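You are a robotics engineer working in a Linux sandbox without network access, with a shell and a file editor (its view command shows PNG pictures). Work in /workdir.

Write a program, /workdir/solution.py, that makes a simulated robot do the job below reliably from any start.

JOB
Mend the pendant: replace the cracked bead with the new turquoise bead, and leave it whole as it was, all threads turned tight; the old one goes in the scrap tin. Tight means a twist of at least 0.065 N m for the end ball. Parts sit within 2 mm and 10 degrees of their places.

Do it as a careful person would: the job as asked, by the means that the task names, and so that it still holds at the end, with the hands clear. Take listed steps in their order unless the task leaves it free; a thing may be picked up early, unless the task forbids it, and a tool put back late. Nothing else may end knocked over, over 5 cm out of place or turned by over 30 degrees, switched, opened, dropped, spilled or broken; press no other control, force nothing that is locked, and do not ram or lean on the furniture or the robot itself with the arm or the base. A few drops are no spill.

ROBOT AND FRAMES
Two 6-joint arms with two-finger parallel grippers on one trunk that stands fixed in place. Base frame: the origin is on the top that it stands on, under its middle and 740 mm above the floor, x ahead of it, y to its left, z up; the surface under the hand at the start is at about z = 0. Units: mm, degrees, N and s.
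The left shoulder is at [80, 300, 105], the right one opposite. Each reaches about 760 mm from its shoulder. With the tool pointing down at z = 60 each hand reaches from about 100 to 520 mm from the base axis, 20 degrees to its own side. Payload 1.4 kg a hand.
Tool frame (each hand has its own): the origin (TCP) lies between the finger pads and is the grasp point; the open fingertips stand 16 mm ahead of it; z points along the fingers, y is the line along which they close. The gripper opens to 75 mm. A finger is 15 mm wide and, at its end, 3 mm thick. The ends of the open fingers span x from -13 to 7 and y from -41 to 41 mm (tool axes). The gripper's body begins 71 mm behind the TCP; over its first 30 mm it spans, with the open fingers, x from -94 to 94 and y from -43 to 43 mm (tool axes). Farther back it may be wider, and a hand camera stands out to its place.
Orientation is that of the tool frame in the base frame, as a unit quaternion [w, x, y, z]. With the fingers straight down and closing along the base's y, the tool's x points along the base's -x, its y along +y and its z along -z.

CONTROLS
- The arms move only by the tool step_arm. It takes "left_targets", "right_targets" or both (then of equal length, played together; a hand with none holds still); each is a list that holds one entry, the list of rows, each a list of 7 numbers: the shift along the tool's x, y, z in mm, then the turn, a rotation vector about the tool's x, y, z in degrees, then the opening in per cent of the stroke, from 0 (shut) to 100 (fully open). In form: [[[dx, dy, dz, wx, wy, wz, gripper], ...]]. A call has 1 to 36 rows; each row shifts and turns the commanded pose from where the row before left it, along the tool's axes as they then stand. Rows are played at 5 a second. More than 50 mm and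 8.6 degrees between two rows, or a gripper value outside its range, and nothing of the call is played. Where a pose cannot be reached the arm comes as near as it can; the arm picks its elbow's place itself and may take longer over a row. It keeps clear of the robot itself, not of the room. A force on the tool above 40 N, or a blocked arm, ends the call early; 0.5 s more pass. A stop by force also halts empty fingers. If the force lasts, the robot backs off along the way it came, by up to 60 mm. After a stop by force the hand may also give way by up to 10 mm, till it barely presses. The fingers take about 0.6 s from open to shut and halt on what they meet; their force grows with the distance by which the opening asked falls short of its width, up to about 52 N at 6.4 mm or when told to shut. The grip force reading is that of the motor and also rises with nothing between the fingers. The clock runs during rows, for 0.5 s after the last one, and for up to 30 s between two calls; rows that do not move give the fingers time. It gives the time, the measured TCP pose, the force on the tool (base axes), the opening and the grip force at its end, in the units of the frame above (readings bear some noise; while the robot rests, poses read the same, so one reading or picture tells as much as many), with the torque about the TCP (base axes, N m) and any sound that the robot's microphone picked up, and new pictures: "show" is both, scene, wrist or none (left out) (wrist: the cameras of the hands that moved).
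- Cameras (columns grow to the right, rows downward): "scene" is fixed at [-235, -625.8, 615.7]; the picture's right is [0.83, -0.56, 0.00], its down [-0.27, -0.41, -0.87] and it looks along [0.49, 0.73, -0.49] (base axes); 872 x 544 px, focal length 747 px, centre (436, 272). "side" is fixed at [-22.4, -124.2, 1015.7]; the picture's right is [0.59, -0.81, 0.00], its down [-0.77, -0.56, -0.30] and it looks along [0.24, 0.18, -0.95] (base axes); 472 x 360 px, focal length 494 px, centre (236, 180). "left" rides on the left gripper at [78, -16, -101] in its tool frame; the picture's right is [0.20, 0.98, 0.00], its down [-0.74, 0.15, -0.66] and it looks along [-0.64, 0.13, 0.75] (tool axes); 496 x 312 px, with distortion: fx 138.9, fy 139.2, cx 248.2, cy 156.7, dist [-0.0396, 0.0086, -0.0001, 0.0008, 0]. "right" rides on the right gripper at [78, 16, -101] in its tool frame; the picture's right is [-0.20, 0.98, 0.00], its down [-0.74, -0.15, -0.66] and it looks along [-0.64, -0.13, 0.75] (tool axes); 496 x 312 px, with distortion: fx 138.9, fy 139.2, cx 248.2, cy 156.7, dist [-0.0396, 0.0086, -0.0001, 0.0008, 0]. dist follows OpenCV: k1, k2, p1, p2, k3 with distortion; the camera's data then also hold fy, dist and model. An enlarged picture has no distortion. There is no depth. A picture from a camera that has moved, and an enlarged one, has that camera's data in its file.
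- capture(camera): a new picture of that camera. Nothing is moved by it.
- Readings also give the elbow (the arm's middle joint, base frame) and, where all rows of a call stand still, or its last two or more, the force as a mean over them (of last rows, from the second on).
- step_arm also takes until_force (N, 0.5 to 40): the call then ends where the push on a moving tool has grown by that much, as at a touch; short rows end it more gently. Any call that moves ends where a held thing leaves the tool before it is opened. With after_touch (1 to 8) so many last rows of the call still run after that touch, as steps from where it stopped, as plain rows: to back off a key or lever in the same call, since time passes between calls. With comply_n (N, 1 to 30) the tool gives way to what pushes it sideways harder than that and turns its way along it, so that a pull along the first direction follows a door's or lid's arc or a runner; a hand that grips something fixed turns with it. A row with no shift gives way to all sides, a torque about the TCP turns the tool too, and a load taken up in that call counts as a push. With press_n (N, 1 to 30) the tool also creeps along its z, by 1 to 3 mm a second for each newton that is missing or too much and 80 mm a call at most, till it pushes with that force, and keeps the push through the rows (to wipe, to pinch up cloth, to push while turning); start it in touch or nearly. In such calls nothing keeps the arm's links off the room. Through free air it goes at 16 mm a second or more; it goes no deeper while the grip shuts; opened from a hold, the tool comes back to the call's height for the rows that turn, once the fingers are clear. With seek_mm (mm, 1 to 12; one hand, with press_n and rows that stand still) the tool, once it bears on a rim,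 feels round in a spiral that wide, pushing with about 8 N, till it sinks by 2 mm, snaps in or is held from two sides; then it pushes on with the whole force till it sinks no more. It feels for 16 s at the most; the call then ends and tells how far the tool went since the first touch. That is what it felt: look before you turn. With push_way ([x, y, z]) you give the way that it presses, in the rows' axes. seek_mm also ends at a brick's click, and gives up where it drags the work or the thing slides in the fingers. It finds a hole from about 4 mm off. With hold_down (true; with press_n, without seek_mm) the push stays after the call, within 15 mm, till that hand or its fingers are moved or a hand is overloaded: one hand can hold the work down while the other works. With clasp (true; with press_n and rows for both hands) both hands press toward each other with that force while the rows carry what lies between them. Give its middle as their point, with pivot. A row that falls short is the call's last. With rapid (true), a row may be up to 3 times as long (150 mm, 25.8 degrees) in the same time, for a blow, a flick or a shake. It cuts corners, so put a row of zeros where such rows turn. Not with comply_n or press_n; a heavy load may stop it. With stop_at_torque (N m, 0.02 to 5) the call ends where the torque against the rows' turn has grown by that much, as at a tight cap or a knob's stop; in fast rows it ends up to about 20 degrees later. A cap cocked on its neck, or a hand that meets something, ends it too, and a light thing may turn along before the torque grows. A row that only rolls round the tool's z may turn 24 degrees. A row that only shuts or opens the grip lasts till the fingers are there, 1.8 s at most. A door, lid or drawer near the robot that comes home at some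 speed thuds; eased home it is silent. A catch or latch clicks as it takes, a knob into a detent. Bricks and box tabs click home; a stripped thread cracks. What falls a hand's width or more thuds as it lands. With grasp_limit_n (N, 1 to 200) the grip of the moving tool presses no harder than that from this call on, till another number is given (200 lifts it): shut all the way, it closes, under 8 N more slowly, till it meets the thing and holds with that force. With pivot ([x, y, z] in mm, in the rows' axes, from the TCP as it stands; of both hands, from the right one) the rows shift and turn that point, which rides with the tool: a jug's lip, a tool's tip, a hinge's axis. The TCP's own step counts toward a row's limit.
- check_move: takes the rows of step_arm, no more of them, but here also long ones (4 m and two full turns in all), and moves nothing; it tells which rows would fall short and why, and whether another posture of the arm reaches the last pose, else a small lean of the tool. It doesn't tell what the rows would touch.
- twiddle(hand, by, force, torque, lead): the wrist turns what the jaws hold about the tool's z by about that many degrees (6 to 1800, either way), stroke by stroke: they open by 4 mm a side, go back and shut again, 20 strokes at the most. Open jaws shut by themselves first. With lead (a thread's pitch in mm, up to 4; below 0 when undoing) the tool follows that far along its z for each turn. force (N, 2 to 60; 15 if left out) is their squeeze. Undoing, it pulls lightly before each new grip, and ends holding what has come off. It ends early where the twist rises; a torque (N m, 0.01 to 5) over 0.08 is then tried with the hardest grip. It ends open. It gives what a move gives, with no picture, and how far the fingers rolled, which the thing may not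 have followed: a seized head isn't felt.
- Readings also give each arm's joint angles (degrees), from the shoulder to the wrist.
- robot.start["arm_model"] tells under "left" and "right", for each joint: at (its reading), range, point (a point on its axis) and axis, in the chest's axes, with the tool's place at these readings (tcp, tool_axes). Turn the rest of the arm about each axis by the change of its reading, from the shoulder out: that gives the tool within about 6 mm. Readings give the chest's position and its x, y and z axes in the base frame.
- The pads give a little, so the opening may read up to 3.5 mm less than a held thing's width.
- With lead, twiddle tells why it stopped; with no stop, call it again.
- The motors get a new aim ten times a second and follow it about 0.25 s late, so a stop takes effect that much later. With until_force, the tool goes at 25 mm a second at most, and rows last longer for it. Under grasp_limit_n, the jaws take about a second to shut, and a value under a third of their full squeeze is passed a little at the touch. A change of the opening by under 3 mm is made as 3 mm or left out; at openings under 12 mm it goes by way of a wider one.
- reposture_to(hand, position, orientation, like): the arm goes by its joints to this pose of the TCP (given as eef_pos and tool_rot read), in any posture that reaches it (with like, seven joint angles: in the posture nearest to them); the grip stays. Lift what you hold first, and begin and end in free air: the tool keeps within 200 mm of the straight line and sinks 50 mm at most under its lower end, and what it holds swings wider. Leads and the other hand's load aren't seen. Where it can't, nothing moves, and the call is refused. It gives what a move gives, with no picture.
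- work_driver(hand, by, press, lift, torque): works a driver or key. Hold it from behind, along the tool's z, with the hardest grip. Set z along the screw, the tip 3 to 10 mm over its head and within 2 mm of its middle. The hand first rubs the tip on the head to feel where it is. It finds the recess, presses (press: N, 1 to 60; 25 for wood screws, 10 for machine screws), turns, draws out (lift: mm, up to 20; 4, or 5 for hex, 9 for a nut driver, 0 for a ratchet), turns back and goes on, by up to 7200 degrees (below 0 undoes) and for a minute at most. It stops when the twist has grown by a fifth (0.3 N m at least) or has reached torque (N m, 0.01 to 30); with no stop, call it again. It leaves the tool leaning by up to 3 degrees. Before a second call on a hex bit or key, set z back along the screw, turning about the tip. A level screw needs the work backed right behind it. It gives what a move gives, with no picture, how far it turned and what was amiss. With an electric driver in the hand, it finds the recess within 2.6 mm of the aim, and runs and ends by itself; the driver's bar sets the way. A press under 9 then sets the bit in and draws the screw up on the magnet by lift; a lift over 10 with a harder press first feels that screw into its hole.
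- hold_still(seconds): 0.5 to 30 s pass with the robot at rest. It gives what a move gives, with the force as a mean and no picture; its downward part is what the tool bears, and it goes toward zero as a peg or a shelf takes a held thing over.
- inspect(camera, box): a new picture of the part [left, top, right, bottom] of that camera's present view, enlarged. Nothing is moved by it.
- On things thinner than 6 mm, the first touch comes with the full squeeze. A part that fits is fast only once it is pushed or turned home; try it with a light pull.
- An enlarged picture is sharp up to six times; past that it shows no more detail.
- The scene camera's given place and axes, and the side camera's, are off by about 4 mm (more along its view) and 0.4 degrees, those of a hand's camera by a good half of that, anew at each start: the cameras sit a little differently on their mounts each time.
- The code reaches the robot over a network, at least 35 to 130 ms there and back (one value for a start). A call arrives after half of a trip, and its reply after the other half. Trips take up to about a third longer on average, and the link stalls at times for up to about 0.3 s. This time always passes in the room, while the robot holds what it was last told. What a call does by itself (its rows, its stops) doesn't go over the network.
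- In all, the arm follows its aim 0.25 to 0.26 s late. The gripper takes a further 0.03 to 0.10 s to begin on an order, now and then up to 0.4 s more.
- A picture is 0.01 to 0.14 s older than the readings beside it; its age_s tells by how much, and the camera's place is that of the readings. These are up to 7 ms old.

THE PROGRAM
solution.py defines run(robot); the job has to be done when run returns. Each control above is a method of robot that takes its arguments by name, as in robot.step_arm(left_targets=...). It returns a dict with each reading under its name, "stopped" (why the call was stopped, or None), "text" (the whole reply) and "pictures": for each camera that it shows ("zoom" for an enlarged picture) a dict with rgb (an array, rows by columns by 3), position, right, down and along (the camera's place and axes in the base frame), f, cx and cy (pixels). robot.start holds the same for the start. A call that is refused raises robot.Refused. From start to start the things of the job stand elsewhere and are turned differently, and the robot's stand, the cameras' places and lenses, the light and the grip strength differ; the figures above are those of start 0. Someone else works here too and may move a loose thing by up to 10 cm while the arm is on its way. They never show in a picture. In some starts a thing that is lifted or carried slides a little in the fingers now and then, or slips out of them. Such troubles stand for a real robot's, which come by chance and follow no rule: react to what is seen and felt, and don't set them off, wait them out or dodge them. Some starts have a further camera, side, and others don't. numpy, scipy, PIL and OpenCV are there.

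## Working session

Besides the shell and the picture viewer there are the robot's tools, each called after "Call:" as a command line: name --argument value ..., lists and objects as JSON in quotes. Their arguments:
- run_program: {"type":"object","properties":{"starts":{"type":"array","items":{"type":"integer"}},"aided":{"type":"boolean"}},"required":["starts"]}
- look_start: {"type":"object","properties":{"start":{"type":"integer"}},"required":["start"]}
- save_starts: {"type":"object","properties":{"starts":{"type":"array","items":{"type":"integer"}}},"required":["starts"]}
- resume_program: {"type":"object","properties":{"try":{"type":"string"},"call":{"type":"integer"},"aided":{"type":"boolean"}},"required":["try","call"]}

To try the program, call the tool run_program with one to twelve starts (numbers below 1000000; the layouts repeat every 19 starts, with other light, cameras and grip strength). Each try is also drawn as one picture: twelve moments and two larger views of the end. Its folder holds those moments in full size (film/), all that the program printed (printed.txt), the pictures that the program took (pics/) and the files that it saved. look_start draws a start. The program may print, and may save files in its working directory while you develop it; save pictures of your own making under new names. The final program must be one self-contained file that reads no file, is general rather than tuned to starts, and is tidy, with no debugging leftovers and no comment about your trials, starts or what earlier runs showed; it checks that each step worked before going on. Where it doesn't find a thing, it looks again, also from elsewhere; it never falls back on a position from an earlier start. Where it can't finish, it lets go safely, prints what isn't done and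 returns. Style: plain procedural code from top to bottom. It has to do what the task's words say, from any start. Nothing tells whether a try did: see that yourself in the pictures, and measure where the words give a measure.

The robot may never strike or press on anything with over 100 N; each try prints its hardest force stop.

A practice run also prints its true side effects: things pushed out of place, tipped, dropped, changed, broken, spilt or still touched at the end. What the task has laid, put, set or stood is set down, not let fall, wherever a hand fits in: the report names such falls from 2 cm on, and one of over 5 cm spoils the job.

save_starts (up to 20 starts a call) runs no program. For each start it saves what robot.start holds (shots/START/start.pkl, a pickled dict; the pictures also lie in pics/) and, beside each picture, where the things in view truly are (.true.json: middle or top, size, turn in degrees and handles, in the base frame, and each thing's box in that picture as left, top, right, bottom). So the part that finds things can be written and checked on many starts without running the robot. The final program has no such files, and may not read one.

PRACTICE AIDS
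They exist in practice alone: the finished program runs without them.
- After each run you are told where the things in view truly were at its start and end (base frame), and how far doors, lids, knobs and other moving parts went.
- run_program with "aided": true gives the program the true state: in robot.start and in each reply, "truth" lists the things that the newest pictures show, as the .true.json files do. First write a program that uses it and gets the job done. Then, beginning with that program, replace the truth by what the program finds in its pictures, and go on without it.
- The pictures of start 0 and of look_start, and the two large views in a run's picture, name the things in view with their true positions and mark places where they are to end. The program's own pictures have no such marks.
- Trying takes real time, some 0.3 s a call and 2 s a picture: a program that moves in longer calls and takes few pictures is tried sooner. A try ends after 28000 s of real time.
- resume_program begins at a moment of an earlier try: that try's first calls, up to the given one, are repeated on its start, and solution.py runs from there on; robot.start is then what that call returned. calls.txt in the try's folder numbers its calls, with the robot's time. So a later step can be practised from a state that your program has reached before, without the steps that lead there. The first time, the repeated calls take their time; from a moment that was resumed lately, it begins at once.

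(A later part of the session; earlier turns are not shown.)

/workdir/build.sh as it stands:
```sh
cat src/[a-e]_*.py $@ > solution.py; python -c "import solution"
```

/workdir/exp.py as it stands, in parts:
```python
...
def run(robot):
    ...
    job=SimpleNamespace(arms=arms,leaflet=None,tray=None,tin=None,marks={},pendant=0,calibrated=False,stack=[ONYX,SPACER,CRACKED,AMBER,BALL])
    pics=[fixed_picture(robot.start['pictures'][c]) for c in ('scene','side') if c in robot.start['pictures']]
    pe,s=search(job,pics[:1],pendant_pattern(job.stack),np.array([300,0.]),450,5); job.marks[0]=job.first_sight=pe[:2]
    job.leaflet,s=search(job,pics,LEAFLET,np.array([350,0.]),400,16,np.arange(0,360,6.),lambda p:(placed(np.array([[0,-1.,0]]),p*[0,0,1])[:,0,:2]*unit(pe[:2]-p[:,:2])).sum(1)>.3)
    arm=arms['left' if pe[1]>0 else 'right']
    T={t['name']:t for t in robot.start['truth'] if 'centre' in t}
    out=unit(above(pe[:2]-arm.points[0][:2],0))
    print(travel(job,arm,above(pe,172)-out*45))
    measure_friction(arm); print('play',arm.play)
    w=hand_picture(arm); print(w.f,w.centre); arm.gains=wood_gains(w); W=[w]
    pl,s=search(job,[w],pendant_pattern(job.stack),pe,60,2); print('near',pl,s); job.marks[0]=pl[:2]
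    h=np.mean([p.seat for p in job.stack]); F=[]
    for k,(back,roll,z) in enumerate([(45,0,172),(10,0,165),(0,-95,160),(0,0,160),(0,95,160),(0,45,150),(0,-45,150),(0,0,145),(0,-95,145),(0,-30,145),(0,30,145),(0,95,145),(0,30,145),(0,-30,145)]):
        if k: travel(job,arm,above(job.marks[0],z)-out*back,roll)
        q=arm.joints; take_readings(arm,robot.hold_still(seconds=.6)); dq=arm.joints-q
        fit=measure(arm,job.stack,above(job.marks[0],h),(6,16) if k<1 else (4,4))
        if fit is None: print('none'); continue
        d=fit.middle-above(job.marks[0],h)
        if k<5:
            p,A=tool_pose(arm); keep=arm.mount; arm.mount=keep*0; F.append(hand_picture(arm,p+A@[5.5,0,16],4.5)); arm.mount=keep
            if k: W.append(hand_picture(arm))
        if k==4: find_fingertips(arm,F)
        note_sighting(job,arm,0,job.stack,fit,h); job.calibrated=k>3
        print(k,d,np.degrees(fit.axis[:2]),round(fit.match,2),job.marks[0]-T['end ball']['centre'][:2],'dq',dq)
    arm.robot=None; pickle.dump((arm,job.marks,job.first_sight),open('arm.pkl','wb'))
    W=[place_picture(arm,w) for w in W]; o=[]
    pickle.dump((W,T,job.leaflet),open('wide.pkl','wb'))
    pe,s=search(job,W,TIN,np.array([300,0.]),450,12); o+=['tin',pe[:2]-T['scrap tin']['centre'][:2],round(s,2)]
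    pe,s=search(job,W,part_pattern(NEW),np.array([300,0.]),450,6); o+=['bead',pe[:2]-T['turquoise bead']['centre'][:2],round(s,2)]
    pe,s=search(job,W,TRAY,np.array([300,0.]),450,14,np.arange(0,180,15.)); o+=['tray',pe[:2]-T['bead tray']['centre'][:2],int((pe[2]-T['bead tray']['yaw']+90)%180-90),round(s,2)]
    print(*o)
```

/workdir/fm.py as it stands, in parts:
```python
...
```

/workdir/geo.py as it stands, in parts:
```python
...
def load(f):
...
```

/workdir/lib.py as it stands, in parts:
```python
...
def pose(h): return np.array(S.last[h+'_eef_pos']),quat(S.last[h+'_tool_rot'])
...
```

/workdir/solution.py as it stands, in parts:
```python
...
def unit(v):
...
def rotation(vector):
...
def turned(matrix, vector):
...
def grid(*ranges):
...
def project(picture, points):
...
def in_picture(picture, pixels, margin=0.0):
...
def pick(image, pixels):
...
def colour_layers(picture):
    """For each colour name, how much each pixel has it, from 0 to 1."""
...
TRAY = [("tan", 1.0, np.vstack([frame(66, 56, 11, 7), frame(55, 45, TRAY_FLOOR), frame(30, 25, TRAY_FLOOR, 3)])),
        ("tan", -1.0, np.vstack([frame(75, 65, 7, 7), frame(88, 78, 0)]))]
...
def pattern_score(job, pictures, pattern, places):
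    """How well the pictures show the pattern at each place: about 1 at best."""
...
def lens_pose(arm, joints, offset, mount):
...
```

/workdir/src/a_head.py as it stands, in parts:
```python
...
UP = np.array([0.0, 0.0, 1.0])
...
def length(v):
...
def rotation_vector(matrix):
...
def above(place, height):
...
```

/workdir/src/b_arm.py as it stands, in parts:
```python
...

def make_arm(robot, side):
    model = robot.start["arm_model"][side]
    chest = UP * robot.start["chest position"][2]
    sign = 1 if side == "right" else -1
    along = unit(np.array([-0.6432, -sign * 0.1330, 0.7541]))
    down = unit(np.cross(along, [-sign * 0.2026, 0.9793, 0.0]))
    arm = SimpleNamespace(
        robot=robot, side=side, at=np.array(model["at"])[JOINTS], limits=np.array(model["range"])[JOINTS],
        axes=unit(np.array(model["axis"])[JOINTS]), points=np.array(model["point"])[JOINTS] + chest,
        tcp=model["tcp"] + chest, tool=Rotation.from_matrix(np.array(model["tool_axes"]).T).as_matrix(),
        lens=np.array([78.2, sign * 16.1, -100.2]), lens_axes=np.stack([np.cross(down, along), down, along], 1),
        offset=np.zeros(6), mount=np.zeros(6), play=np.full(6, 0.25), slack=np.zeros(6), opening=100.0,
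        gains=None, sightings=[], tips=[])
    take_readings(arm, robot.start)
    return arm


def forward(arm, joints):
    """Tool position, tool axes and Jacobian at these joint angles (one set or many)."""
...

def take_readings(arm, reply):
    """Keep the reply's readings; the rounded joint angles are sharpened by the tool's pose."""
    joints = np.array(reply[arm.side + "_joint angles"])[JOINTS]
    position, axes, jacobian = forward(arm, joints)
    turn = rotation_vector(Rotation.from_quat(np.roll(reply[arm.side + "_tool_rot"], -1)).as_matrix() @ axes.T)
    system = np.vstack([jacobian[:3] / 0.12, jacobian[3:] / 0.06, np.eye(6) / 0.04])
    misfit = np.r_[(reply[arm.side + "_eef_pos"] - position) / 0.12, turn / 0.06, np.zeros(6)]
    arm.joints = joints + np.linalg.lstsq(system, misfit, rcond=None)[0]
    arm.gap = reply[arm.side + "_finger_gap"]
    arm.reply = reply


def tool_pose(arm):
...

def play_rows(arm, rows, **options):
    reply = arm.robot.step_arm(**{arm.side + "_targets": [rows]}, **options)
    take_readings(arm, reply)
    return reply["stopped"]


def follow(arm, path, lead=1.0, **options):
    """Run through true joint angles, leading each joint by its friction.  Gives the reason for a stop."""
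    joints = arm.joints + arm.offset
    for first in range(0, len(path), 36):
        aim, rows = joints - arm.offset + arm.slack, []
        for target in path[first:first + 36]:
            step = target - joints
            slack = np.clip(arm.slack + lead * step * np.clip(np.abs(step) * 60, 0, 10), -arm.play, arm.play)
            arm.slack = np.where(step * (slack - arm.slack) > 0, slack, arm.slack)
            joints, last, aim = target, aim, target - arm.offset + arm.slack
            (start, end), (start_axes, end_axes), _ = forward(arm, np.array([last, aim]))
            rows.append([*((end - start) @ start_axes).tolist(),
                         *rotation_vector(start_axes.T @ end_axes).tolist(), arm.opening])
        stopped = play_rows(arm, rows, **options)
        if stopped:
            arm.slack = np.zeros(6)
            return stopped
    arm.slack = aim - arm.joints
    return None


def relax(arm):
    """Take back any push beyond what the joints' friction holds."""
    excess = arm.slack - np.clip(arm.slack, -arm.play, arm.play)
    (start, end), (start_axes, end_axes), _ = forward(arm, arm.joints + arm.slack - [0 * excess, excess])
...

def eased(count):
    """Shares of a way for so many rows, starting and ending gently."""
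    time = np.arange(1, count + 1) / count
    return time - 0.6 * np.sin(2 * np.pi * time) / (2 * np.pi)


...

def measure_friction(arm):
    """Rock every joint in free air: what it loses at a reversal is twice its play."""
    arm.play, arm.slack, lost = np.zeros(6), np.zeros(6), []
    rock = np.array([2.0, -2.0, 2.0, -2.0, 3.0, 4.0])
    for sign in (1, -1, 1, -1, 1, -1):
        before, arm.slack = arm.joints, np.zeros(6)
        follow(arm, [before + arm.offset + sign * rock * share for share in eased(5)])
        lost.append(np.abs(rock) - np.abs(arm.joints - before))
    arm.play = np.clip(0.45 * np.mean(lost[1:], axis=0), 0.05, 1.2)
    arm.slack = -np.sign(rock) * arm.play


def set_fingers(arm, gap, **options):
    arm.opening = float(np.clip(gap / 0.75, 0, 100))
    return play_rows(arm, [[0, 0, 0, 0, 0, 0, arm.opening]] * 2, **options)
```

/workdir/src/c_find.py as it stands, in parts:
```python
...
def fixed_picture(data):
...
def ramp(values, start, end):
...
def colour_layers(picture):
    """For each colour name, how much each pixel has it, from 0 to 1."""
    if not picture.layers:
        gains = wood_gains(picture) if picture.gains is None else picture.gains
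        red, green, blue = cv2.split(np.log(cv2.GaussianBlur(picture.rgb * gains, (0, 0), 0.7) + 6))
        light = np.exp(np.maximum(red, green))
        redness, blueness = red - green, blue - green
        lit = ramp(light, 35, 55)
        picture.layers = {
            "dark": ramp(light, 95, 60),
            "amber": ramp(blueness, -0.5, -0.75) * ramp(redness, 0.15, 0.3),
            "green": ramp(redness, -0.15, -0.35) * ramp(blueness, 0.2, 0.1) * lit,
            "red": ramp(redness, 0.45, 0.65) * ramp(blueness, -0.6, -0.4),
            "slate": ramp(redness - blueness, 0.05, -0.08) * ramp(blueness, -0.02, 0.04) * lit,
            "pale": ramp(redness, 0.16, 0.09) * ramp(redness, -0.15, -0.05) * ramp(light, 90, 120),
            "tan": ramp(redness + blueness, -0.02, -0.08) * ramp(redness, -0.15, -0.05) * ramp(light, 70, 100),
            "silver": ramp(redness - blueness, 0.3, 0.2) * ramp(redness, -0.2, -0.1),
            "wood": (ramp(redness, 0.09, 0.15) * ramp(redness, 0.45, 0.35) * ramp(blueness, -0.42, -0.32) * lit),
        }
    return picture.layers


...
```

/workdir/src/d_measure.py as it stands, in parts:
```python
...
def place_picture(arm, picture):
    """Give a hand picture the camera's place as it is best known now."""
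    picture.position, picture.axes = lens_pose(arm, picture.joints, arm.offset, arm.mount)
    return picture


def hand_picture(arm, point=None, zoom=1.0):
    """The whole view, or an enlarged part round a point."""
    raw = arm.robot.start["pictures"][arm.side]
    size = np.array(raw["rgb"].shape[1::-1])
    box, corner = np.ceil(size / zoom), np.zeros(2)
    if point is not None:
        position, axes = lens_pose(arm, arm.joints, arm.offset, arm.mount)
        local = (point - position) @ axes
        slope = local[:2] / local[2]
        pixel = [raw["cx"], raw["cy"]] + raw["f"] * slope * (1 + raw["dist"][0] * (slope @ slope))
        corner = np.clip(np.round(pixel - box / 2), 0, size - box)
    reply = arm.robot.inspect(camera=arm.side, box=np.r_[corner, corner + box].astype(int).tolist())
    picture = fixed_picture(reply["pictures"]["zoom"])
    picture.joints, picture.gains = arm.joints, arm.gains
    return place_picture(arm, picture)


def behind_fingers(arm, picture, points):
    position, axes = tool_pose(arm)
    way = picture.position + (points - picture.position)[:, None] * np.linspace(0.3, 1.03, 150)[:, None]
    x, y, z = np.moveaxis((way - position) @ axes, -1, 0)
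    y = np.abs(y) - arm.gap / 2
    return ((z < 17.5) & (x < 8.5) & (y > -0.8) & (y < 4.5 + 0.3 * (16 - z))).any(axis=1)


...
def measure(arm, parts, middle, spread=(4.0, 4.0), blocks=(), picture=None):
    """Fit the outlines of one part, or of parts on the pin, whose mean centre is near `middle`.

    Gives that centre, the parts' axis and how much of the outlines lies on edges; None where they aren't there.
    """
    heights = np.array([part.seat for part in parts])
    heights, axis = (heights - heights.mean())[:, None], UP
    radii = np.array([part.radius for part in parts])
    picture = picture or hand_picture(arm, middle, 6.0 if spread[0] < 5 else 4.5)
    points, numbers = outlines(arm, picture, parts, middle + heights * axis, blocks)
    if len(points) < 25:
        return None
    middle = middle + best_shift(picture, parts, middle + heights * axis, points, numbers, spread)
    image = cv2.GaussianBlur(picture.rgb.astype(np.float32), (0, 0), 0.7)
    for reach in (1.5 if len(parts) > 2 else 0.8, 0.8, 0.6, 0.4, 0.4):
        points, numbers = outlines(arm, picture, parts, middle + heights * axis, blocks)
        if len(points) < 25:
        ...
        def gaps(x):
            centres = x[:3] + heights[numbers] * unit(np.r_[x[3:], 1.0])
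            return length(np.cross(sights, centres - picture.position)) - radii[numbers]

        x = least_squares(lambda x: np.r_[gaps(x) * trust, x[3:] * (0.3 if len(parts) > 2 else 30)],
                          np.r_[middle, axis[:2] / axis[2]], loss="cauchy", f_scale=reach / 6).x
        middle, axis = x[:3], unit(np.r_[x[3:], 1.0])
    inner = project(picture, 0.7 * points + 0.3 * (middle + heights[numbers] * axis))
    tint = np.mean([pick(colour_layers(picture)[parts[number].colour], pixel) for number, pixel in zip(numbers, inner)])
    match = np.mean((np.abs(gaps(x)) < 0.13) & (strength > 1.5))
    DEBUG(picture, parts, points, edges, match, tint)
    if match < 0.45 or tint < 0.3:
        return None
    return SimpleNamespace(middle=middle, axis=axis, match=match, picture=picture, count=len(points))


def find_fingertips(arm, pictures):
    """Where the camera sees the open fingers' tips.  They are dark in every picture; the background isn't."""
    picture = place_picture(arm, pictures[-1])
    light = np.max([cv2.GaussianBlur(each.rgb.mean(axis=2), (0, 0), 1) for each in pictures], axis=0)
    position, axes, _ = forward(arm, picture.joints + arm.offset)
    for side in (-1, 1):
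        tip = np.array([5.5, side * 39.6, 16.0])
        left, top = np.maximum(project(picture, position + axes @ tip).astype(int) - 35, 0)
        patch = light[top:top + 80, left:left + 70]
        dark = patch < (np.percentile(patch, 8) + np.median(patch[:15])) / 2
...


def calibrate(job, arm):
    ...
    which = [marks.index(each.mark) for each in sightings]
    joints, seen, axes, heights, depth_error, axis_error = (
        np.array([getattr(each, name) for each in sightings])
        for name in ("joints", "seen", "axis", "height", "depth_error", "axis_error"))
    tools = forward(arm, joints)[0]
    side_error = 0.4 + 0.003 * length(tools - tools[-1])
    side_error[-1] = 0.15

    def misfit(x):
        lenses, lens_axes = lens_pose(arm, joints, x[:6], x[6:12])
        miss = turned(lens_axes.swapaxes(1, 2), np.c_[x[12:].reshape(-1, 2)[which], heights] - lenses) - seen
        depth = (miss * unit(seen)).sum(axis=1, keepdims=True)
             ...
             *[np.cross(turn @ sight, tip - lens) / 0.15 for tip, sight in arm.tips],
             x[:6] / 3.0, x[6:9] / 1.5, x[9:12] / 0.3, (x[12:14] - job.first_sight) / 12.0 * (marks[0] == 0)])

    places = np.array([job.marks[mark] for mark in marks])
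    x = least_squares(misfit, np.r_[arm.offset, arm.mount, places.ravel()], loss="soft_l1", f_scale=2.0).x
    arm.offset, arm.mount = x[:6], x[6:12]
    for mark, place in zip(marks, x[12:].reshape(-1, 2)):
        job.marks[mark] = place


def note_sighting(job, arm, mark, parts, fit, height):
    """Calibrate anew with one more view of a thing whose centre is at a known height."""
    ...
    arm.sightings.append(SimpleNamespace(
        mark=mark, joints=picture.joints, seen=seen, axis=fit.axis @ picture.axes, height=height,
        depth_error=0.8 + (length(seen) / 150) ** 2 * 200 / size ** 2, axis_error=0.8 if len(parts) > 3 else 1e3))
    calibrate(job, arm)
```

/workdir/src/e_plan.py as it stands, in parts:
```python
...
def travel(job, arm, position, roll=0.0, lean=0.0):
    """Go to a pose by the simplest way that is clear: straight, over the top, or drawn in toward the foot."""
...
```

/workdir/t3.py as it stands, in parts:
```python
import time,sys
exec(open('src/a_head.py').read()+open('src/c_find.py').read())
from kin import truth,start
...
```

Call:
run_program --starts '[3,1]' --aided true

```text
start 3: the program ran to its end; ended at 104 s after 58 calls; force stops 0; side effects: none; picture: runs/013_start3/film.png
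truly, at the start (base frame, mm): pendant clamp middle [173.0, -44.0, 63.0], turned -88.0 degrees; onyx bead middle [173.0, -44.0, 66.0], turned -88.0 degrees; spacer bead middle [173.0, -44.0, 79.0], turned -88.0 degrees; turquoise bead middle [188.0, 163.0, 16.0], turned -21.0 degrees; amber bead middle [173.0, -44.0, 112.0], turned -88.0 degrees; end ball middle [173.0, -44.0, 126.0], turned -88.0 degrees; cracked bead middle [173.0, -44.0, 94.0], turned -88.0 degrees; scrap tin top [200.0, -163.0, 4.0], turned -97.0 degrees; scrap tin middle [200.0, -163.0, 9.0], turned -97.0 degrees; bead tray middle [216.0, 143.0, 7.0], turned -94.0 degrees; leaflet middle [411.0, 15.0, 133.0], turned -89.0 degrees
truly, at the end (base frame, mm): pendant clamp middle [173.0, -44.0, 63.0], turned -88.0 degrees; onyx bead middle [173.0, -44.0, 66.0], turned -88.0 degrees; spacer bead middle [173.0, -44.0, 79.0], turned -88.0 degrees; turquoise bead middle [188.0, 163.0, 16.0], turned -21.0 degrees; amber bead middle [173.0, -44.0, 112.0], turned -88.0 degrees; end ball middle [173.0, -44.0, 126.0], turned -88.0 degrees; cracked bead middle [173.0, -44.0, 94.0], turned -88.0 degrees; scrap tin top [200.0, -163.0, 4.0], turned -97.0 degrees; scrap tin middle [200.0, -163.0, 9.0], turned -97.0 degrees; bead tray middle [216.0, 143.0, 7.0], turned -94.0 degrees; leaflet middle [411.0, 15.0, 133.0], turned -89.0 degrees
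None
play [0.24 0.5  0.5  0.33 0.3  0.36]
133.8 [249.1 156.4]
near [185.75 -45.25   0.  ] 0.5273386294332646
0 [-2.04 -2.68  5.33] [-1.59  0.25] 0.53 [2.64 0.78] dq [-0.01  0.   -0.   -0.    0.01 -0.  ]
1 [-0.07 -0.07  0.85] [-0.08 -0.1 ] 0.83 [3.86 3.47] dq [-0.    0.    0.02  0.    0.   -0.  ]
2 [-3.33  4.23  0.91] [ 0.68 -0.13] 0.57 [1.2  0.19] dq [ 0.01 -0.01  0.01  0.01 -0.    0.  ]
3 [-0.22  0.13  0.42] [-0.02 -0.13] 0.83 [1.74 1.49] dq [0. 0. 0. 0. 0. 0.]
4 [ 1.13  0.41 -1.57] [-0.12  0.4 ] 0.79 [2.1  2.88] dq [-0.01 -0.    0.    0.   -0.01  0.04]
5 [-1.68  0.43  0.28] [-0.33 -0.23] 0.85 [1.51 4.13] dq [-0.01 -0.01  0.01  0.01  0.   -0.  ]
6 [-0.14 -0.25  1.26] [ 0.97 -0.49] 0.74 [1.02 2.4 ] dq [ 0.01 -0.    0.    0.   -0.01  0.  ]
7 [ 0.27 -0.77  0.18] [ 0.42 -0.46] 0.89 [1.37 2.  ] dq [-0.    0.01  0.02 -0.    0.   -0.  ]
8 [0.64 0.42 1.41] [ 1.15 -0.15] 0.73 [1.06 1.79] dq [-0.01 -0.05  0.03 -0.01  0.   -0.01]
9 [ 0.39 -0.79  0.47] [ 0.51 -0.37] 0.8 [1.57 1.96] dq [-0.01  0.03  0.01  0.02  0.02 -0.  ]
10 [-0.83  0.36  0.  ] [-0.19 -0.26] 0.84 [1.35 2.82] dq [-0.01 -0.    0.01  0.   -0.06 -0.01]
11 [ 0.59  0.21 -0.59] [0.18 0.46] 0.8 [1.49 2.63] dq [-0.06  0.    0.   -0.   -0.01 -0.02]
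12 [-1.75  0.15  0.38] [-0.01 -0.33] 0.85 [1.04 2.66] dq [ 0.01 -0.    0.    0.   -0.    0.  ]
13 [-0.46  0.16  0.81] [ 0.62 -0.47] 0.79 [1.04 2.59] dq [ 0.01 -0.    0.    0.   -0.01  0.  ]
tin [2.5 4. ] 0.74 bead [-0.5   5.75] 0.69 tray [176.5  -41.75] 84 0.49

start 1: the program ran to its end; ended at 102 s after 49 calls; force stops 0; side effects: none; picture: runs/013_start1/film.png
truly, at the start (base frame, mm): pendant clamp middle [261.0, 102.0, 63.0], turned -82.0 degrees; onyx bead middle [261.0, 102.0, 66.0], turned -82.0 degrees; spacer bead middle [261.0, 102.0, 79.0], turned -82.0 degrees; turquoise bead middle [216.0, 189.0, 16.0], turned 40.0 degrees; amber bead middle [261.0, 102.0, 112.0], turned -82.0 degrees; end ball middle [261.0, 102.0, 126.0], turned -82.0 degrees; cracked bead middle [261.0, 102.0, 94.0], turned -82.0 degrees; scrap tin top [207.0, -84.0, 4.0], turned -97.0 degrees; bead tray middle [220.0, 240.0, 7.0], turned -90.0 degrees; leaflet middle [425.0, 145.0, 133.0], turned -93.0 degrees; scrap tin middle [207.0, -84.0, 9.0], turned -97.0 degrees
truly, at the end (base frame, mm): pendant clamp middle [261.0, 102.0, 63.0], turned -82.0 degrees; onyx bead middle [261.0, 102.0, 66.0], turned -82.0 degrees; spacer bead middle [261.0, 102.0, 79.0], turned -82.0 degrees; turquoise bead middle [216.0, 189.0, 16.0], turned 40.0 degrees; amber bead middle [261.0, 102.0, 112.0], turned -82.0 degrees; end ball middle [261.0, 102.0, 126.0], turned -82.0 degrees; cracked bead middle [261.0, 102.0, 94.0], turned -82.0 degrees; scrap tin top [207.0, -84.0, 4.0], turned -97.0 degrees; leaflet middle [425.0, 145.0, 133.0], turned -93.0 degrees; bead tray middle [220.0, 240.0, 7.0], turned -90.0 degrees; scrap tin middle [207.0, -84.0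, 9.0], turned -97.0 degrees
None
play [0.27 0.55 0.49 0.33 0.36 0.41]
133.8 [249.1 156.4]
near [247.12 107.5    0.  ] 0.5022091943611949
none
none
none
none
none
none
none
none
none
none
none
none
none
none
tin [-10.5 -16.5] 0.53 bead [-3.75 -1.5 ] 0.84 tray [-6.   -9.25] 0 0.37
```

```bash
cd /workdir && python fm.py 013_start1 4 .8 0-3 && cat > t4.py <<'E'
from solution import *
import sys
arm,marks,first=pickle.load(open(sys.argv[1]+'/arm.pkl','rb'))
S=arm.sightings; Q=np.array([s.joints for s in S]); seen=np.array([s.seen for s in S]); ax=np.array([s.axis for s in S]); sg=np.sign(np.diff(Q,axis=0,prepend=Q[:1]))
for tips,back,gain in ((1,0,0),(0,0,0),(1,1,0),(1,0,1),(1,1,1)):
    def res(x,show=False):
        L,A=lens_pose(arm,Q-sg*x[14:20]+(Q-Q.mean(0))*x[20:26]/100,x[:6],x[6:12])
        miss=turned(A.swapaxes(1,2),np.r_[x[12:14],S[0].height]-L)-seen; dep=(miss*unit(seen)).sum(1,keepdims=True); lat=miss-dep*unit(seen); t=np.degrees(turned(A,ax)[:,:2])
        lens, turn = arm.lens + x[6:9], rotation(x[9:12]) @ arm.lens_axes
        if show: print(tips,back,gain,'lat',lat[:,:2].std(0),'dep',dep.mean().round(2),dep.std().round(2),'ax',t.std(0),'\n  off',x[:6],'mount',x[6:12],'\n  back',x[14:20],'gain',x[20:]); print(np.c_[lat[:,:2],dep].T) if not back and not gain and tips else 0
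        return np.concatenate([lat.ravel()/.3,dep[:,0]/1.2,t.ravel()/.8,*[np.cross(turn @ sight, tip - lens) / 0.15*tips for tip, sight in arm.tips],x[:6]/3,x[6:9]/1.5,x[9:12]/.3,(x[12:14]-first)/12,x[14:20]/(.3 if back else 1e-4),x[20:]/(1 if gain else 1e-4)])
    x=least_squares(res,np.r_[arm.offset,arm.mount,marks[0],np.zeros(12)]).x; res(x,True)
E
python t4.py runs/013_start3
```

```text
1 0 0 lat [0.55 0.37] dep 0.58 0.54 ax [0.41 0.25] 
  off [-0.05  0.68  0.7  -0.93 -1.98 -0.01] mount [ 1.21  1.62 -0.79 -0.21 -0.12 -0.28] 
  back [ 0.  0. -0.  0. -0. -0.] gain [ 0. -0.  0. -0.  0. -0.]
[[ 0.7   0.82  0.13  0.74 -0.17 -0.5  -0.42  0.47  0.3   0.8  -0.01 -0.19 -0.85 -0.69]
 [ 0.32 -0.06 -0.25 -0.04 -0.19  0.68 -0.36  0.06 -0.18  0.24  0.14  0.07  0.91 -0.45]
 [ 0.05  0.69  0.46  0.89 -0.62  0.77  1.09  0.63  1.24  0.82  0.56 -0.45  1.2   0.78]]
0 0 0 lat [0.51 0.36] dep 0.07 0.71 ax [0.24 0.17] 
  off [ 0.03  0.19  1.15 -1.04 -1.78 -1.15] mount [-0.06  2.95 -0.32 -0.09  0.15 -0.26] 
  back [ 0.  0. -0.  0. -0. -0.] gain [-0.  0. -0. -0.  0. -0.]
1 1 0 lat [0.27 0.19] dep 0.44 0.51 ax [0.34 0.26] 
  off [ 0.03  1.82 -0.56 -0.86 -1.82 -0.03] mount [ 1.05  1.66 -1.07 -0.21  0.01 -0.25] 
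  back [ 0.17  0.07 -0.    0.02 -0.    0.23] gain [ 0. -0.  0. -0.  0. -0.]
1 0 1 lat [0.53 0.33] dep 0.13 0.51 ax [0.26 0.15] 
  off [-0.03  1.26  0.22 -1.12 -1.93 -0.05] mount [ 1.11  1.63 -1.66 -0.24  0.15 -0.27] 
  back [ 0.  0. -0.  0. -0. -0.] gain [ 0.19  0.01 -0.07 -0.32  0.81 -1.97]
1 1 1 lat [0.26 0.17] dep 0.17 0.52 ax [0.26 0.2 ] 
  off [ 0.03  2.14 -0.81 -0.96 -1.81 -0.07] mount [ 1.04  1.66 -1.62 -0.23  0.16 -0.26] 
  back [ 0.15  0.07  0.01  0.01 -0.    0.14] gain [ 0.18  0.31  0.46 -0.14  0.52 -1.2 ]
```

View /workdir/tmp/a.png

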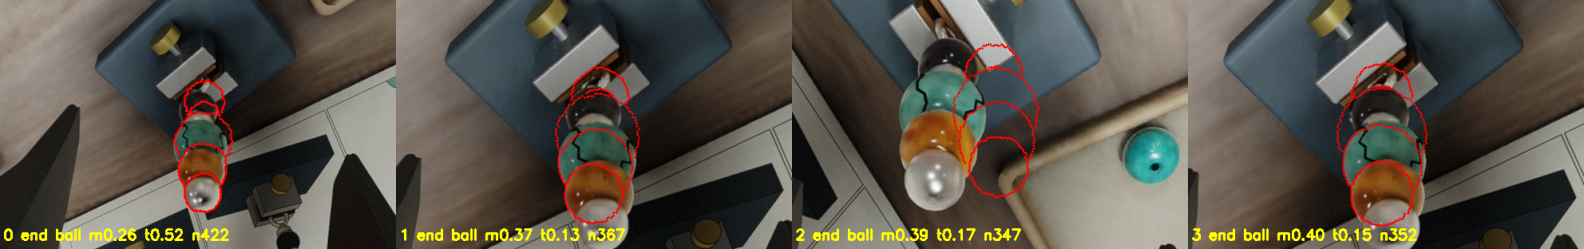

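```bash
cd /workdir && python - <<'E'
import pickle,cv2,numpy as np
from solution import *
rows=[]
for r in ('013_start3','012_start4'):
    W,T,L=pickle.load(open(f'runs/{r}/wide.pkl','rb'))
    for w in W: w.layers={}
    g=grid(np.arange(650,0,-2),np.arange(400,-400,-2),[6]); 
    o=[]
    for w in W[1:5:1]:
        px=project(w,g); ok=in_picture(w,px)[:,None]
        c=np.log(cv2.GaussianBlur(w.rgb*w.gains,(0,0),.7)+6); y=np.clip(128+(2*c[...,1]-c[...,0]-c[...,2])*800,0,255)
        o.append((np.c_[pick(colour_layers(w)['tan'],px)*255,pick(y,px),pick(y,px)]*ok).reshape(325,400,3))
    rows.append(np.hstack(o))
    job=SimpleNamespace(leaflet=L); t=T['bead tray']
    print(pattern_score(job,W,TRAY,np.array([[*t['centre'][:2],t['yaw']]])),L,W[0].gains)
cv2.imwrite('tmp/a.png',np.vstack(rows)[:,:,::-1].astype(np.uint8))
E
```

```text
[0.26] [322.    14.   272.25] None
[0.2] [342. -72. 183.] None
```

View /workdir/tmp/a.png

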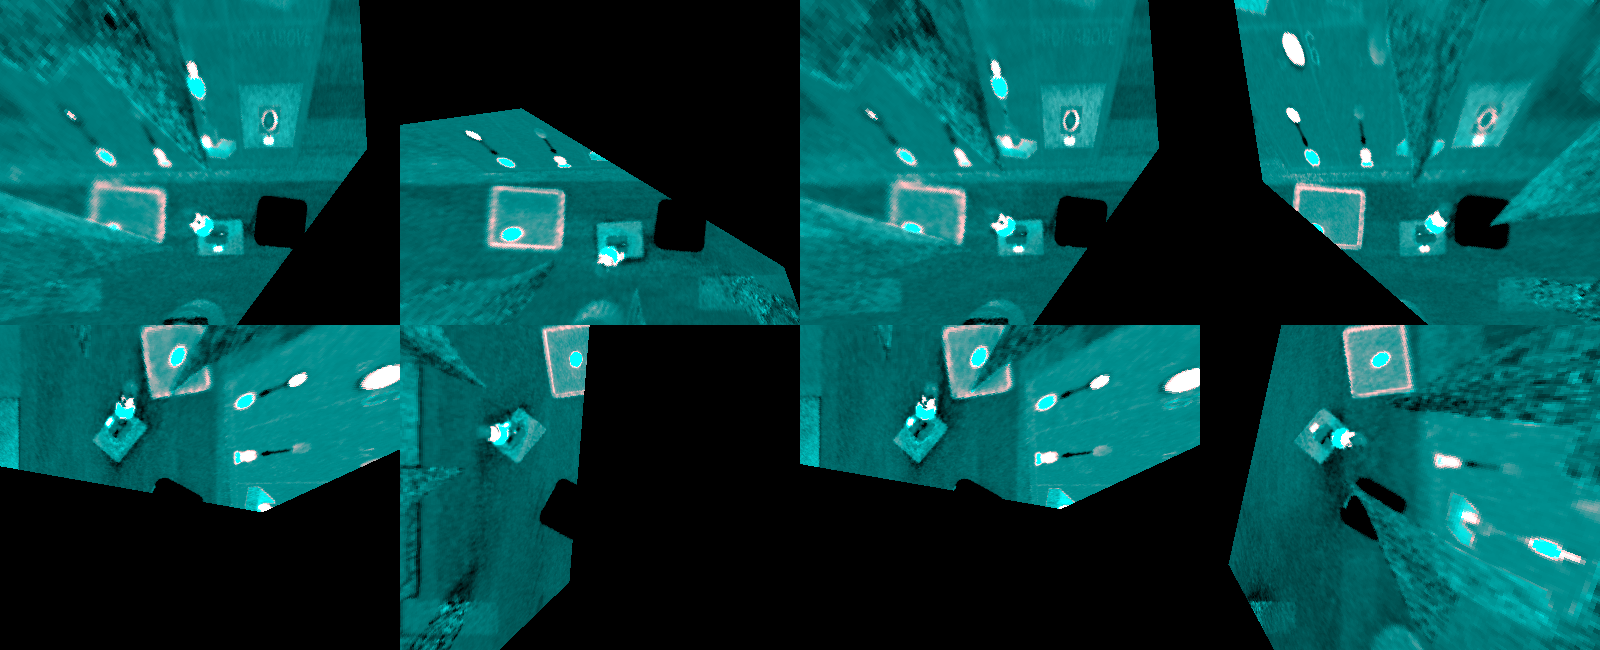

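```bash
cd /workdir && python - <<'E'
s=open('src/c_find.py').read()
s=s.replace('ramp(redness + blueness, -0.02, -0.08) * ramp(redness, -0.15, -0.05) * ramp(light, 70, 100)','ramp(redness + blueness, 0.005, -0.06) * ramp(redness, -0.15, -0.05) * ramp(light, 80, 110)')
open('src/c_find.py','w').write(s)

s=open('src/b_arm.py').read()
s=s.replace('''        offset=np.zeros(6), mount=np.zeros(6), play=np.full(6, 0.25), slack=np.zeros(6), opening=100.0,
        gains=None, sightings=[], tips=[])
''','''        offset=np.zeros(6), mount=np.zeros(6), backlash=BACKLASH, friction=np.full(6, 0.25), slack=np.zeros(6),
        motors=None, lag=np.zeros(6), opening=100.0, gains=None, sightings=[], tips=[])
''')
s=s.replace('''def take_readings(arm, reply):
    """Keep the reply's readings; the rounded joint angles are sharpened by the tool's pose."""''','''def take_readings(arm, reply, passed=()):
    """Keep the reply's readings.

    The rounded motor angles are sharpened by the tool's pose.  Each joint lags its motor by its
    backlash, to a side that follows from the angles passed on the way.
    """''')
s=s.replace('''    arm.joints = joints + np.linalg.lstsq(system, misfit, rcond=None)[0]
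''','''    motors = joints + np.linalg.lstsq(system, misfit, rcond=None)[0]
    if arm.motors is not None:
        way = [arm.motors] + [np.where(np.abs(angles - motors) < 0.5, motors, angles) for angles in passed] + [motors]
        for step in np.diff(way, axis=0):
            arm.lag = np.clip(arm.lag + step / np.maximum(arm.backlash, 0.08), -1, 1)
    arm.motors, arm.joints = motors, motors - arm.backlash * arm.lag
''')
s=s.replace('''def play_rows(arm, rows, **options):
    reply = arm.robot.step_arm(**{arm.side + "_targets": [rows]}, **options)
    take_readings(arm, reply)
    return reply["stopped"]
''','''def play_aims(arm, aims, passed=(), **options):
    """Step the command from the first of these motor angles through the others.  Gives the reason for a stop."""
    positions, axes, _ = forward(arm, np.array(aims))
    backs = axes[:-1].swapaxes(1, 2)
    rows = np.c_[turned(backs, np.diff(positions, axis=0)), rotation_vector(backs @ axes[1:]),
                 np.full(len(backs), arm.opening)]
    reply = arm.robot.step_arm(**{arm.side + "_targets": [rows.tolist()]}, **options)
    take_readings(arm, reply, () if reply["stopped"] else passed)
    arm.slack = (arm.motors if reply["stopped"] else aims[-1]) - arm.joints
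    return reply["stopped"]
''')
a=s.index("def follow("); b=s.index("def eased")
s=s[:a]+'''def follow(arm, path, lead=1.0, **options):
    """Run through true joint angles, leading each joint by its friction and backlash."""
    play = arm.friction + arm.backlash
    joints, slack = arm.joints, arm.slack
    for first in range(0, len(path), 36):
        targets, aims = np.array(path[first:first + 36]) - arm.offset, [joints + slack]
        for target in targets:
            step = target - joints
            led = np.clip(slack + lead * step * np.clip(np.abs(step) * 60, 0, 10), -play, play)
            joints, slack = target, np.where(step * (led - slack) > 0, led, slack)
            aims.append(joints + slack)
        stopped = play_aims(arm, aims, targets, **options)
        if stopped:
            return stopped
    return None


def relax(arm):
    """Take back any push beyond what the joints' friction holds."""
    held = np.clip(arm.joints + arm.slack, arm.motors - arm.friction / 2, arm.motors + arm.friction / 2)
    play_aims(arm, [arm.joints + arm.slack, held])


'''+s[b:]
a=s.index("def measure_friction(")
s=s[:a]+'''def measure_friction(arm):
    """Rock every joint in free air: what it loses at a reversal is twice its friction."""
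    rock, lost = np.array([2.0, -2.0, 2.0, -2.0, 3.0, 4.0]), []
    for sign in (1, -1, 1, -1, 1, -1):
        before = arm.motors
        play_aims(arm, [before + sign * rock * share for share in [0, *eased(5)]])
        lost.append(np.abs(rock) - np.abs(arm.motors - before))
    arm.friction = np.clip(0.42 * np.mean(lost[1:], axis=0), 0.05, 1.2)
    arm.slack = -np.sign(rock) * (arm.friction + arm.backlash)


def set_fingers(arm, gap, **options):
    arm.opening = float(np.clip(gap / 0.75, 0, 100))
    return play_aims(arm, [arm.joints + arm.slack] * 3, **options)


'''
s=s.replace('''def make_arm(''','''BACKLASH = np.array([0.12, 0.03, 0.0, 0.0, 0.03, 0.12])


def make_arm(''')
open('src/b_arm.py','w').write(s)

s=open('src/d_measure.py').read()
s=s.replace('''    picture.position, picture.axes = lens_pose(arm, picture.joints, arm.offset, arm.mount)''','''    picture.position, picture.axes = lens_pose(arm, picture.motors - arm.backlash * picture.lag, arm.offset, arm.mount)''')
s=s.replace("picture.joints, picture.gains = arm.joints, arm.gains","picture.motors, picture.lag, picture.gains = arm.motors, arm.lag, arm.gains")
s=s.replace("    position, axes, _ = forward(arm, picture.joints + arm.offset)\n","    position, axes = tool_pose(arm)\n")
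s=s.replace('''    joints, seen, axes, heights, depth_error, axis_error = (''','''    motors, lags, seen, axes, heights, depth_error, axis_error = (''').replace('("joints", "seen",','("motors", "lag", "seen",')
s=s.replace("tools = forward(arm, joints)[0]","tools = forward(arm, motors)[0]")
s=s.replace("lens_pose(arm, joints, x[:6], x[6:12])","lens_pose(arm, motors - x[12:18] * lags, x[:6], x[6:12])").replace("x[12:].reshape","x[18:].reshape")
s=s.replace("x[9:12] / 0.3, (x[12:14] - job.first_sight) / 12.0 * (marks[0] == 0)])","x[9:12] / 0.3, (x[12:18] - BACKLASH) / 0.06,\n             (x[18:20] - job.first_sight) / 12.0])")
s=s.replace('''    x = least_squares(misfit, np.r_[arm.offset, arm.mount, places.ravel()], loss="soft_l1", f_scale=2.0).x
    arm.offset, arm.mount = x[:6], x[6:12]
''','''    x = least_squares(misfit, np.r_[arm.offset, arm.mount, arm.backlash, places.ravel()], loss="soft_l1", f_scale=2).x
    aim = arm.joints + arm.slack
    arm.offset, arm.mount, arm.backlash = x[:6], x[6:12], x[12:18]
    arm.joints = arm.motors - arm.backlash * arm.lag
    arm.slack = aim - arm.joints
''')
s=s.replace("mark=mark, joints=picture.joints,","mark=mark, motors=picture.motors, lag=picture.lag,").replace("axis_error=0.8 if len(parts) > 3 else 1e3","axis_error={3: 2.0, 4: 1.0, 5: 0.7}.get(len(parts), 1e3)")
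s=s.replace("match = np.mean((np.abs(gaps(x)) < 0.13) & (strength > 1.5))","match = np.mean((np.abs(gaps(x)) < 0.9 * length(middle - picture.position) / picture.f) & (strength > 1.5))")
s=s.replace("6.0 if spread[0] < 5 else 4.5","6.0")
open('src/d_measure.py','w').write(s)

s=open('exp.py').read()
a=s.index("    h=np.mean("); b=s.index("    arm.robot=None")
s=s[:a]+'''    F=[]; E=[]; ims=[]
    for k,(back,roll,z) in enumerate([(45,0,172),(15,0,168),(5,-95,162),(0,0,160),(0,95,160),(0,45,150),(0,-45,150),(0,0,145),(0,-95,145),(0,-30,145),(0,30,145),(0,95,145),(0,30,145),(0,-30,145)]):
        if k: travel(job,arm,above(job.marks[0],z)-out*back,roll)
        parts=job.stack[2:] if k<1 else job.stack; h=np.mean([p.seat for p in parts])
        fit=measure(arm,parts,above(job.marks[0],h),(7,16) if k<1 else (7,8) if k<5 else (4,4))
        if fit is None: print('none'); continue
        d=fit.middle-above(job.marks[0],h); v=unit(fit.middle-fit.picture.position); E.append((length(np.cross(d,v)),d@v,fit.match))
        if k<5:
            p,A=tool_pose(arm); keep=arm.mount; arm.mount=keep*0; F.append(hand_picture(arm,p+A@[5.5,0,16],4.5)); arm.mount=keep
            if k: W.append(hand_picture(arm))
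        if k==4: find_fingertips(arm,F)
        note_sighting(job,arm,0,parts,fit,h); job.calibrated=k>3
        if k in (5,6,7,8):
            p,A=tool_pose(arm); u=project(pics[0],p+UP*70); l,t=np.clip(u-[145,90],0,[872-290,544-181]).astype(int)
            z=fixed_picture(robot.inspect(camera='scene',box=[int(l),int(t),int(l)+290,int(t)+181])['pictures']['zoom'])
            pickle.dump((z,p,A,above(job.marks[0],125.7)),open(f'hand{k}.pkl','wb'))
    print(np.array(E).T,'\\n',job.marks[0]-T['end ball']['centre'][:2],arm.offset,arm.mount,arm.backlash)
'''+s[b:]
s=s.replace("arm.play","arm.friction")
open('exp.py','w').write(s)
E
sh build.sh exp.py
```

```text
(no output)
```

Call:
run_program --starts '[3,1,11]' --aided true

```text
start 3: the program ran to its end; ended at 88 s after 48 calls; force stops 0; side effects: none; picture: runs/014_start3/film.png
truly, at the start (base frame, mm): pendant clamp middle [173.0, -44.0, 63.0], turned -88.0 degrees; onyx bead middle [173.0, -44.0, 66.0], turned -88.0 degrees; spacer bead middle [173.0, -44.0, 79.0], turned -88.0 degrees; turquoise bead middle [188.0, 163.0, 16.0], turned -21.0 degrees; amber bead middle [173.0, -44.0, 112.0], turned -88.0 degrees; end ball middle [173.0, -44.0, 126.0], turned -88.0 degrees; cracked bead middle [173.0, -44.0, 94.0], turned -88.0 degrees; scrap tin top [200.0, -163.0, 4.0], turned -97.0 degrees; scrap tin middle [200.0, -163.0, 9.0], turned -97.0 degrees; bead tray middle [216.0, 143.0, 7.0], turned -94.0 degrees; leaflet middle [411.0, 15.0, 133.0], turned -89.0 degrees
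truly, at the end (base frame, mm): pendant clamp middle [173.0, -44.0, 63.0], turned -88.0 degrees; onyx bead middle [173.0, -44.0, 66.0], turned -88.0 degrees; spacer bead middle [173.0, -44.0, 79.0], turned -88.0 degrees; turquoise bead middle [188.0, 163.0, 16.0], turned -21.0 degrees; amber bead middle [173.0, -44.0, 112.0], turned -88.0 degrees; end ball middle [173.0, -44.0, 126.0], turned -88.0 degrees; cracked bead middle [173.0, -44.0, 94.0], turned -88.0 degrees; scrap tin top [200.0, -163.0, 4.0], turned -97.0 degrees; scrap tin middle [200.0, -163.0, 9.0], turned -97.0 degrees; bead tray middle [216.0, 143.0, 7.0], turned -94.0 degrees; leaflet middle [411.0, 15.0, 133.0], turned -89.0 degrees
None
play [0.21 0.43 0.4  0.24 0.32 0.29]
133.8 [249.1 156.4]
near [185. -45.   0.] 0.5002601696786285
[[ 0.79  0.6   4.32  0.76  1.43  0.45  0.35  0.77  0.8   0.21  1.21  0.99  0.32  0.27]
 [-7.62  0.45  0.49  0.09  2.61 -0.91 -0.38 -0.31 -0.84 -0.49  0.04  0.32 -0.31 -0.55]
 [ 0.94  0.92  0.91  0.94  0.96  0.95  0.88  0.94  0.9   0.89  0.94  0.95  0.95  0.91]] 
 [3.16 6.32] [ 0.11  1.8  -0.55 -0.84 -1.6   0.31] [ 0.79  2.12 -0.9  -0.08  0.06 -0.09] [ 0.15  0.03 -0.03  0.02  0.05  0.14]
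tin [5.5 7. ] 0.74 bead [ 1.75 10.25] 0.83 tray [ 178.25 -106.5 ] -74 0.52

start 1: the program ran to its end; ended at 87 s after 48 calls; force stops 0; side effects: none; picture: runs/014_start1/film.png
truly, at the start (base frame, mm): pendant clamp middle [261.0, 102.0, 63.0], turned -82.0 degrees; onyx bead middle [261.0, 102.0, 66.0], turned -82.0 degrees; spacer bead middle [261.0, 102.0, 79.0], turned -82.0 degrees; turquoise bead middle [216.0, 189.0, 16.0], turned 40.0 degrees; amber bead middle [261.0, 102.0, 112.0], turned -82.0 degrees; end ball middle [261.0, 102.0, 126.0], turned -82.0 degrees; cracked bead middle [261.0, 102.0, 94.0], turned -82.0 degrees; scrap tin top [207.0, -84.0, 4.0], turned -97.0 degrees; bead tray middle [220.0, 240.0, 7.0], turned -90.0 degrees; leaflet middle [425.0, 145.0, 133.0], turned -93.0 degrees; scrap tin middle [207.0, -84.0, 9.0], turned -97.0 degrees
truly, at the end (base frame, mm): pendant clamp middle [261.0, 102.0, 63.0], turned -82.0 degrees; onyx bead middle [261.0, 102.0, 66.0], turned -82.0 degrees; spacer bead middle [261.0, 102.0, 79.0], turned -82.0 degrees; turquoise bead middle [216.0, 189.0, 16.0], turned 40.0 degrees; amber bead middle [261.0, 102.0, 112.0], turned -82.0 degrees; end ball middle [261.0, 102.0, 126.0], turned -82.0 degrees; cracked bead middle [261.0, 102.0, 94.0], turned -82.0 degrees; scrap tin top [207.0, -84.0, 4.0], turned -97.0 degrees; leaflet middle [425.0, 145.0, 133.0], turned -93.0 degrees; bead tray middle [220.0, 240.0, 7.0], turned -90.0 degrees; scrap tin middle [207.0, -84.0, 9.0], turned -97.0 degrees
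None
play [0.21 0.46 0.41 0.26 0.3  0.3 ]
133.8 [249.1 156.4]
near [250.38 107.     0.  ] 0.505052327478254
[[ 7.16  1.24  3.61  0.3   0.64  0.55  0.4   0.67  0.69  0.89  0.62  0.31  0.18  0.5 ]
 [ 2.65 -0.86 -0.32  0.06  1.26 -0.79 -0.8   0.62 -0.44 -1.27 -0.03  0.3   0.14 -0.81]
 [ 0.89  0.96  0.96  0.97  0.77  0.88  0.94  0.95  0.92  0.94  0.86  0.85  0.89  0.93]] 
 [ 1.88 -3.39] [ 1.28  0.99 -0.75 -0.39  2.29  2.98] [-1.7   0.2   0.77 -0.23  0.1   0.06] [ 0.15 -0.01  0.02  0.06  0.01  0.13]
tin [ 1.5 -4.5] 0.7 bead [ 3.   -3.75] 0.95 tray [ 4.5 -4. ] 0 0.64

start 11: the program ran to its end; ended at 91 s after 48 calls; force stops 0; side effects: none; picture: runs/014_start11/film.png
truly, at the start (base frame, mm): pendant clamp middle [214.0, 25.0, 63.0], turned -109.0 degrees; onyx bead middle [214.0, 25.0, 66.0], turned -109.0 degrees; spacer bead middle [214.0, 25.0, 79.0], turned -109.0 degrees; turquoise bead middle [245.0, 187.0, 16.0], turned -65.0 degrees; amber bead middle [214.0, 25.0, 112.0], turned -109.0 degrees; end ball middle [214.0, 25.0, 126.0], turned -109.0 degrees; cracked bead middle [214.0, 25.0, 94.0], turned -109.0 degrees; scrap tin top [307.0, -135.0, 4.0], turned -76.0 degrees; bead tray middle [275.0, 200.0, 7.0], turned -109.0 degrees; scrap tin middle [307.0, -135.0, 9.0], turned -76.0 degrees; leaflet middle [524.0, -67.0, 133.0], turned -81.0 degrees
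truly, at the end (base frame, mm): pendant clamp middle [214.0, 25.0, 63.0], turned -109.0 degrees; onyx bead middle [214.0, 25.0, 66.0], turned -109.0 degrees; spacer bead middle [214.0, 25.0, 79.0], turned -109.0 degrees; turquoise bead middle [245.0, 187.0, 16.0], turned -65.0 degrees; amber bead middle [214.0, 25.0, 112.0], turned -109.0 degrees; end ball middle [214.0, 25.0, 126.0], turned -109.0 degrees; cracked bead middle [214.0, 25.0, 94.0], turned -109.0 degrees; scrap tin top [307.0, -135.0, 4.0], turned -76.0 degrees; scrap tin middle [307.0, -135.0, 9.0], turned -76.0 degrees; bead tray middle [275.0, 200.0, 7.0], turned -109.0 degrees; leaflet middle [524.0, -67.0, 133.0], turned -81.0 degrees
None
play [0.2  0.45 0.35 0.23 0.28 0.38]
133.8 [249.1 156.4]
near [216.25  12.62   0.  ] 0.5688088547666081
[[ 0.56  0.95  1.15  0.32  0.2   0.2   0.65  0.09  0.14  0.31  0.23  0.23  0.11  0.51]
 [-3.3  -3.08 -0.54 -0.7   0.31 -1.42 -0.24 -0.39 -0.57 -0.6  -0.3  -0.08  0.06 -0.38]
 [ 0.86  0.9   0.95  0.93  0.88  0.92  0.97  0.92  0.97  0.94  0.88  0.88  0.86  0.94]] 
 [-5.68 -4.53] [-0.15  1.51 -0.6   1.91 -0.92  0.28] [-0.32  0.44 -1.91  0.05  0.09 -0.26] [ 0.15 -0.01 -0.01  0.01  0.03  0.13]
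tin [-2.5 -4.5] 0.69 bead [-7.25 -6.25] 0.95 tray [-6.75 -4.25] 0 0.63
```

```bash
cd /workdir && cat > t5.py <<'E'
from solution import *
import itertools
ims=[]
gap=75
low = np.array([[-14, -gap / 2 - 4, 6], [-35, -gap / 2 - 10, -20], [-75, -48, -71], [-94, -48, -135],[-94, -50, -300]])
high = np.array([[7, gap / 2 + 4, 16], [7, gap / 2 + 10, 6], [5, 48, -20], [100, 48, -71], [5, 50, -135]])
for r,k in (('014_start1',5),('014_start1',6),('014_start1',7),('014_start11',5),('014_start11',6),('014_start11',8)):
    z,p,A,b=pickle.load(open(f'runs/{r}/hand{k}.pkl','rb')); im=np.clip((z.rgb/255.)**.6*255,0,255).astype(np.uint8)
    for l,h in zip(low,high):
        C=np.array(list(itertools.product(*zip(l,h)))); U=project(z,p+C@A.T).astype(int)
        for i in range(8):
            for j in (1,2,4):
                if i&j: cv2.line(im,tuple(map(int,U[i])),tuple(map(int,U[i^j])),(255,255,0) if j==4 else (0,255,0) if j==2 else (255,0,0),1)
    cv2.circle(im,tuple(map(int,project(z,b))),3,(255,0,255),-1)
    ims.append(im[:,150:730])
cv2.imwrite('tmp/a.png',np.vstack([np.hstack(ims[:3]),np.hstack(ims[3:])])[:,:,::-1])
E
python t5.py
```

```text
(no output)
```

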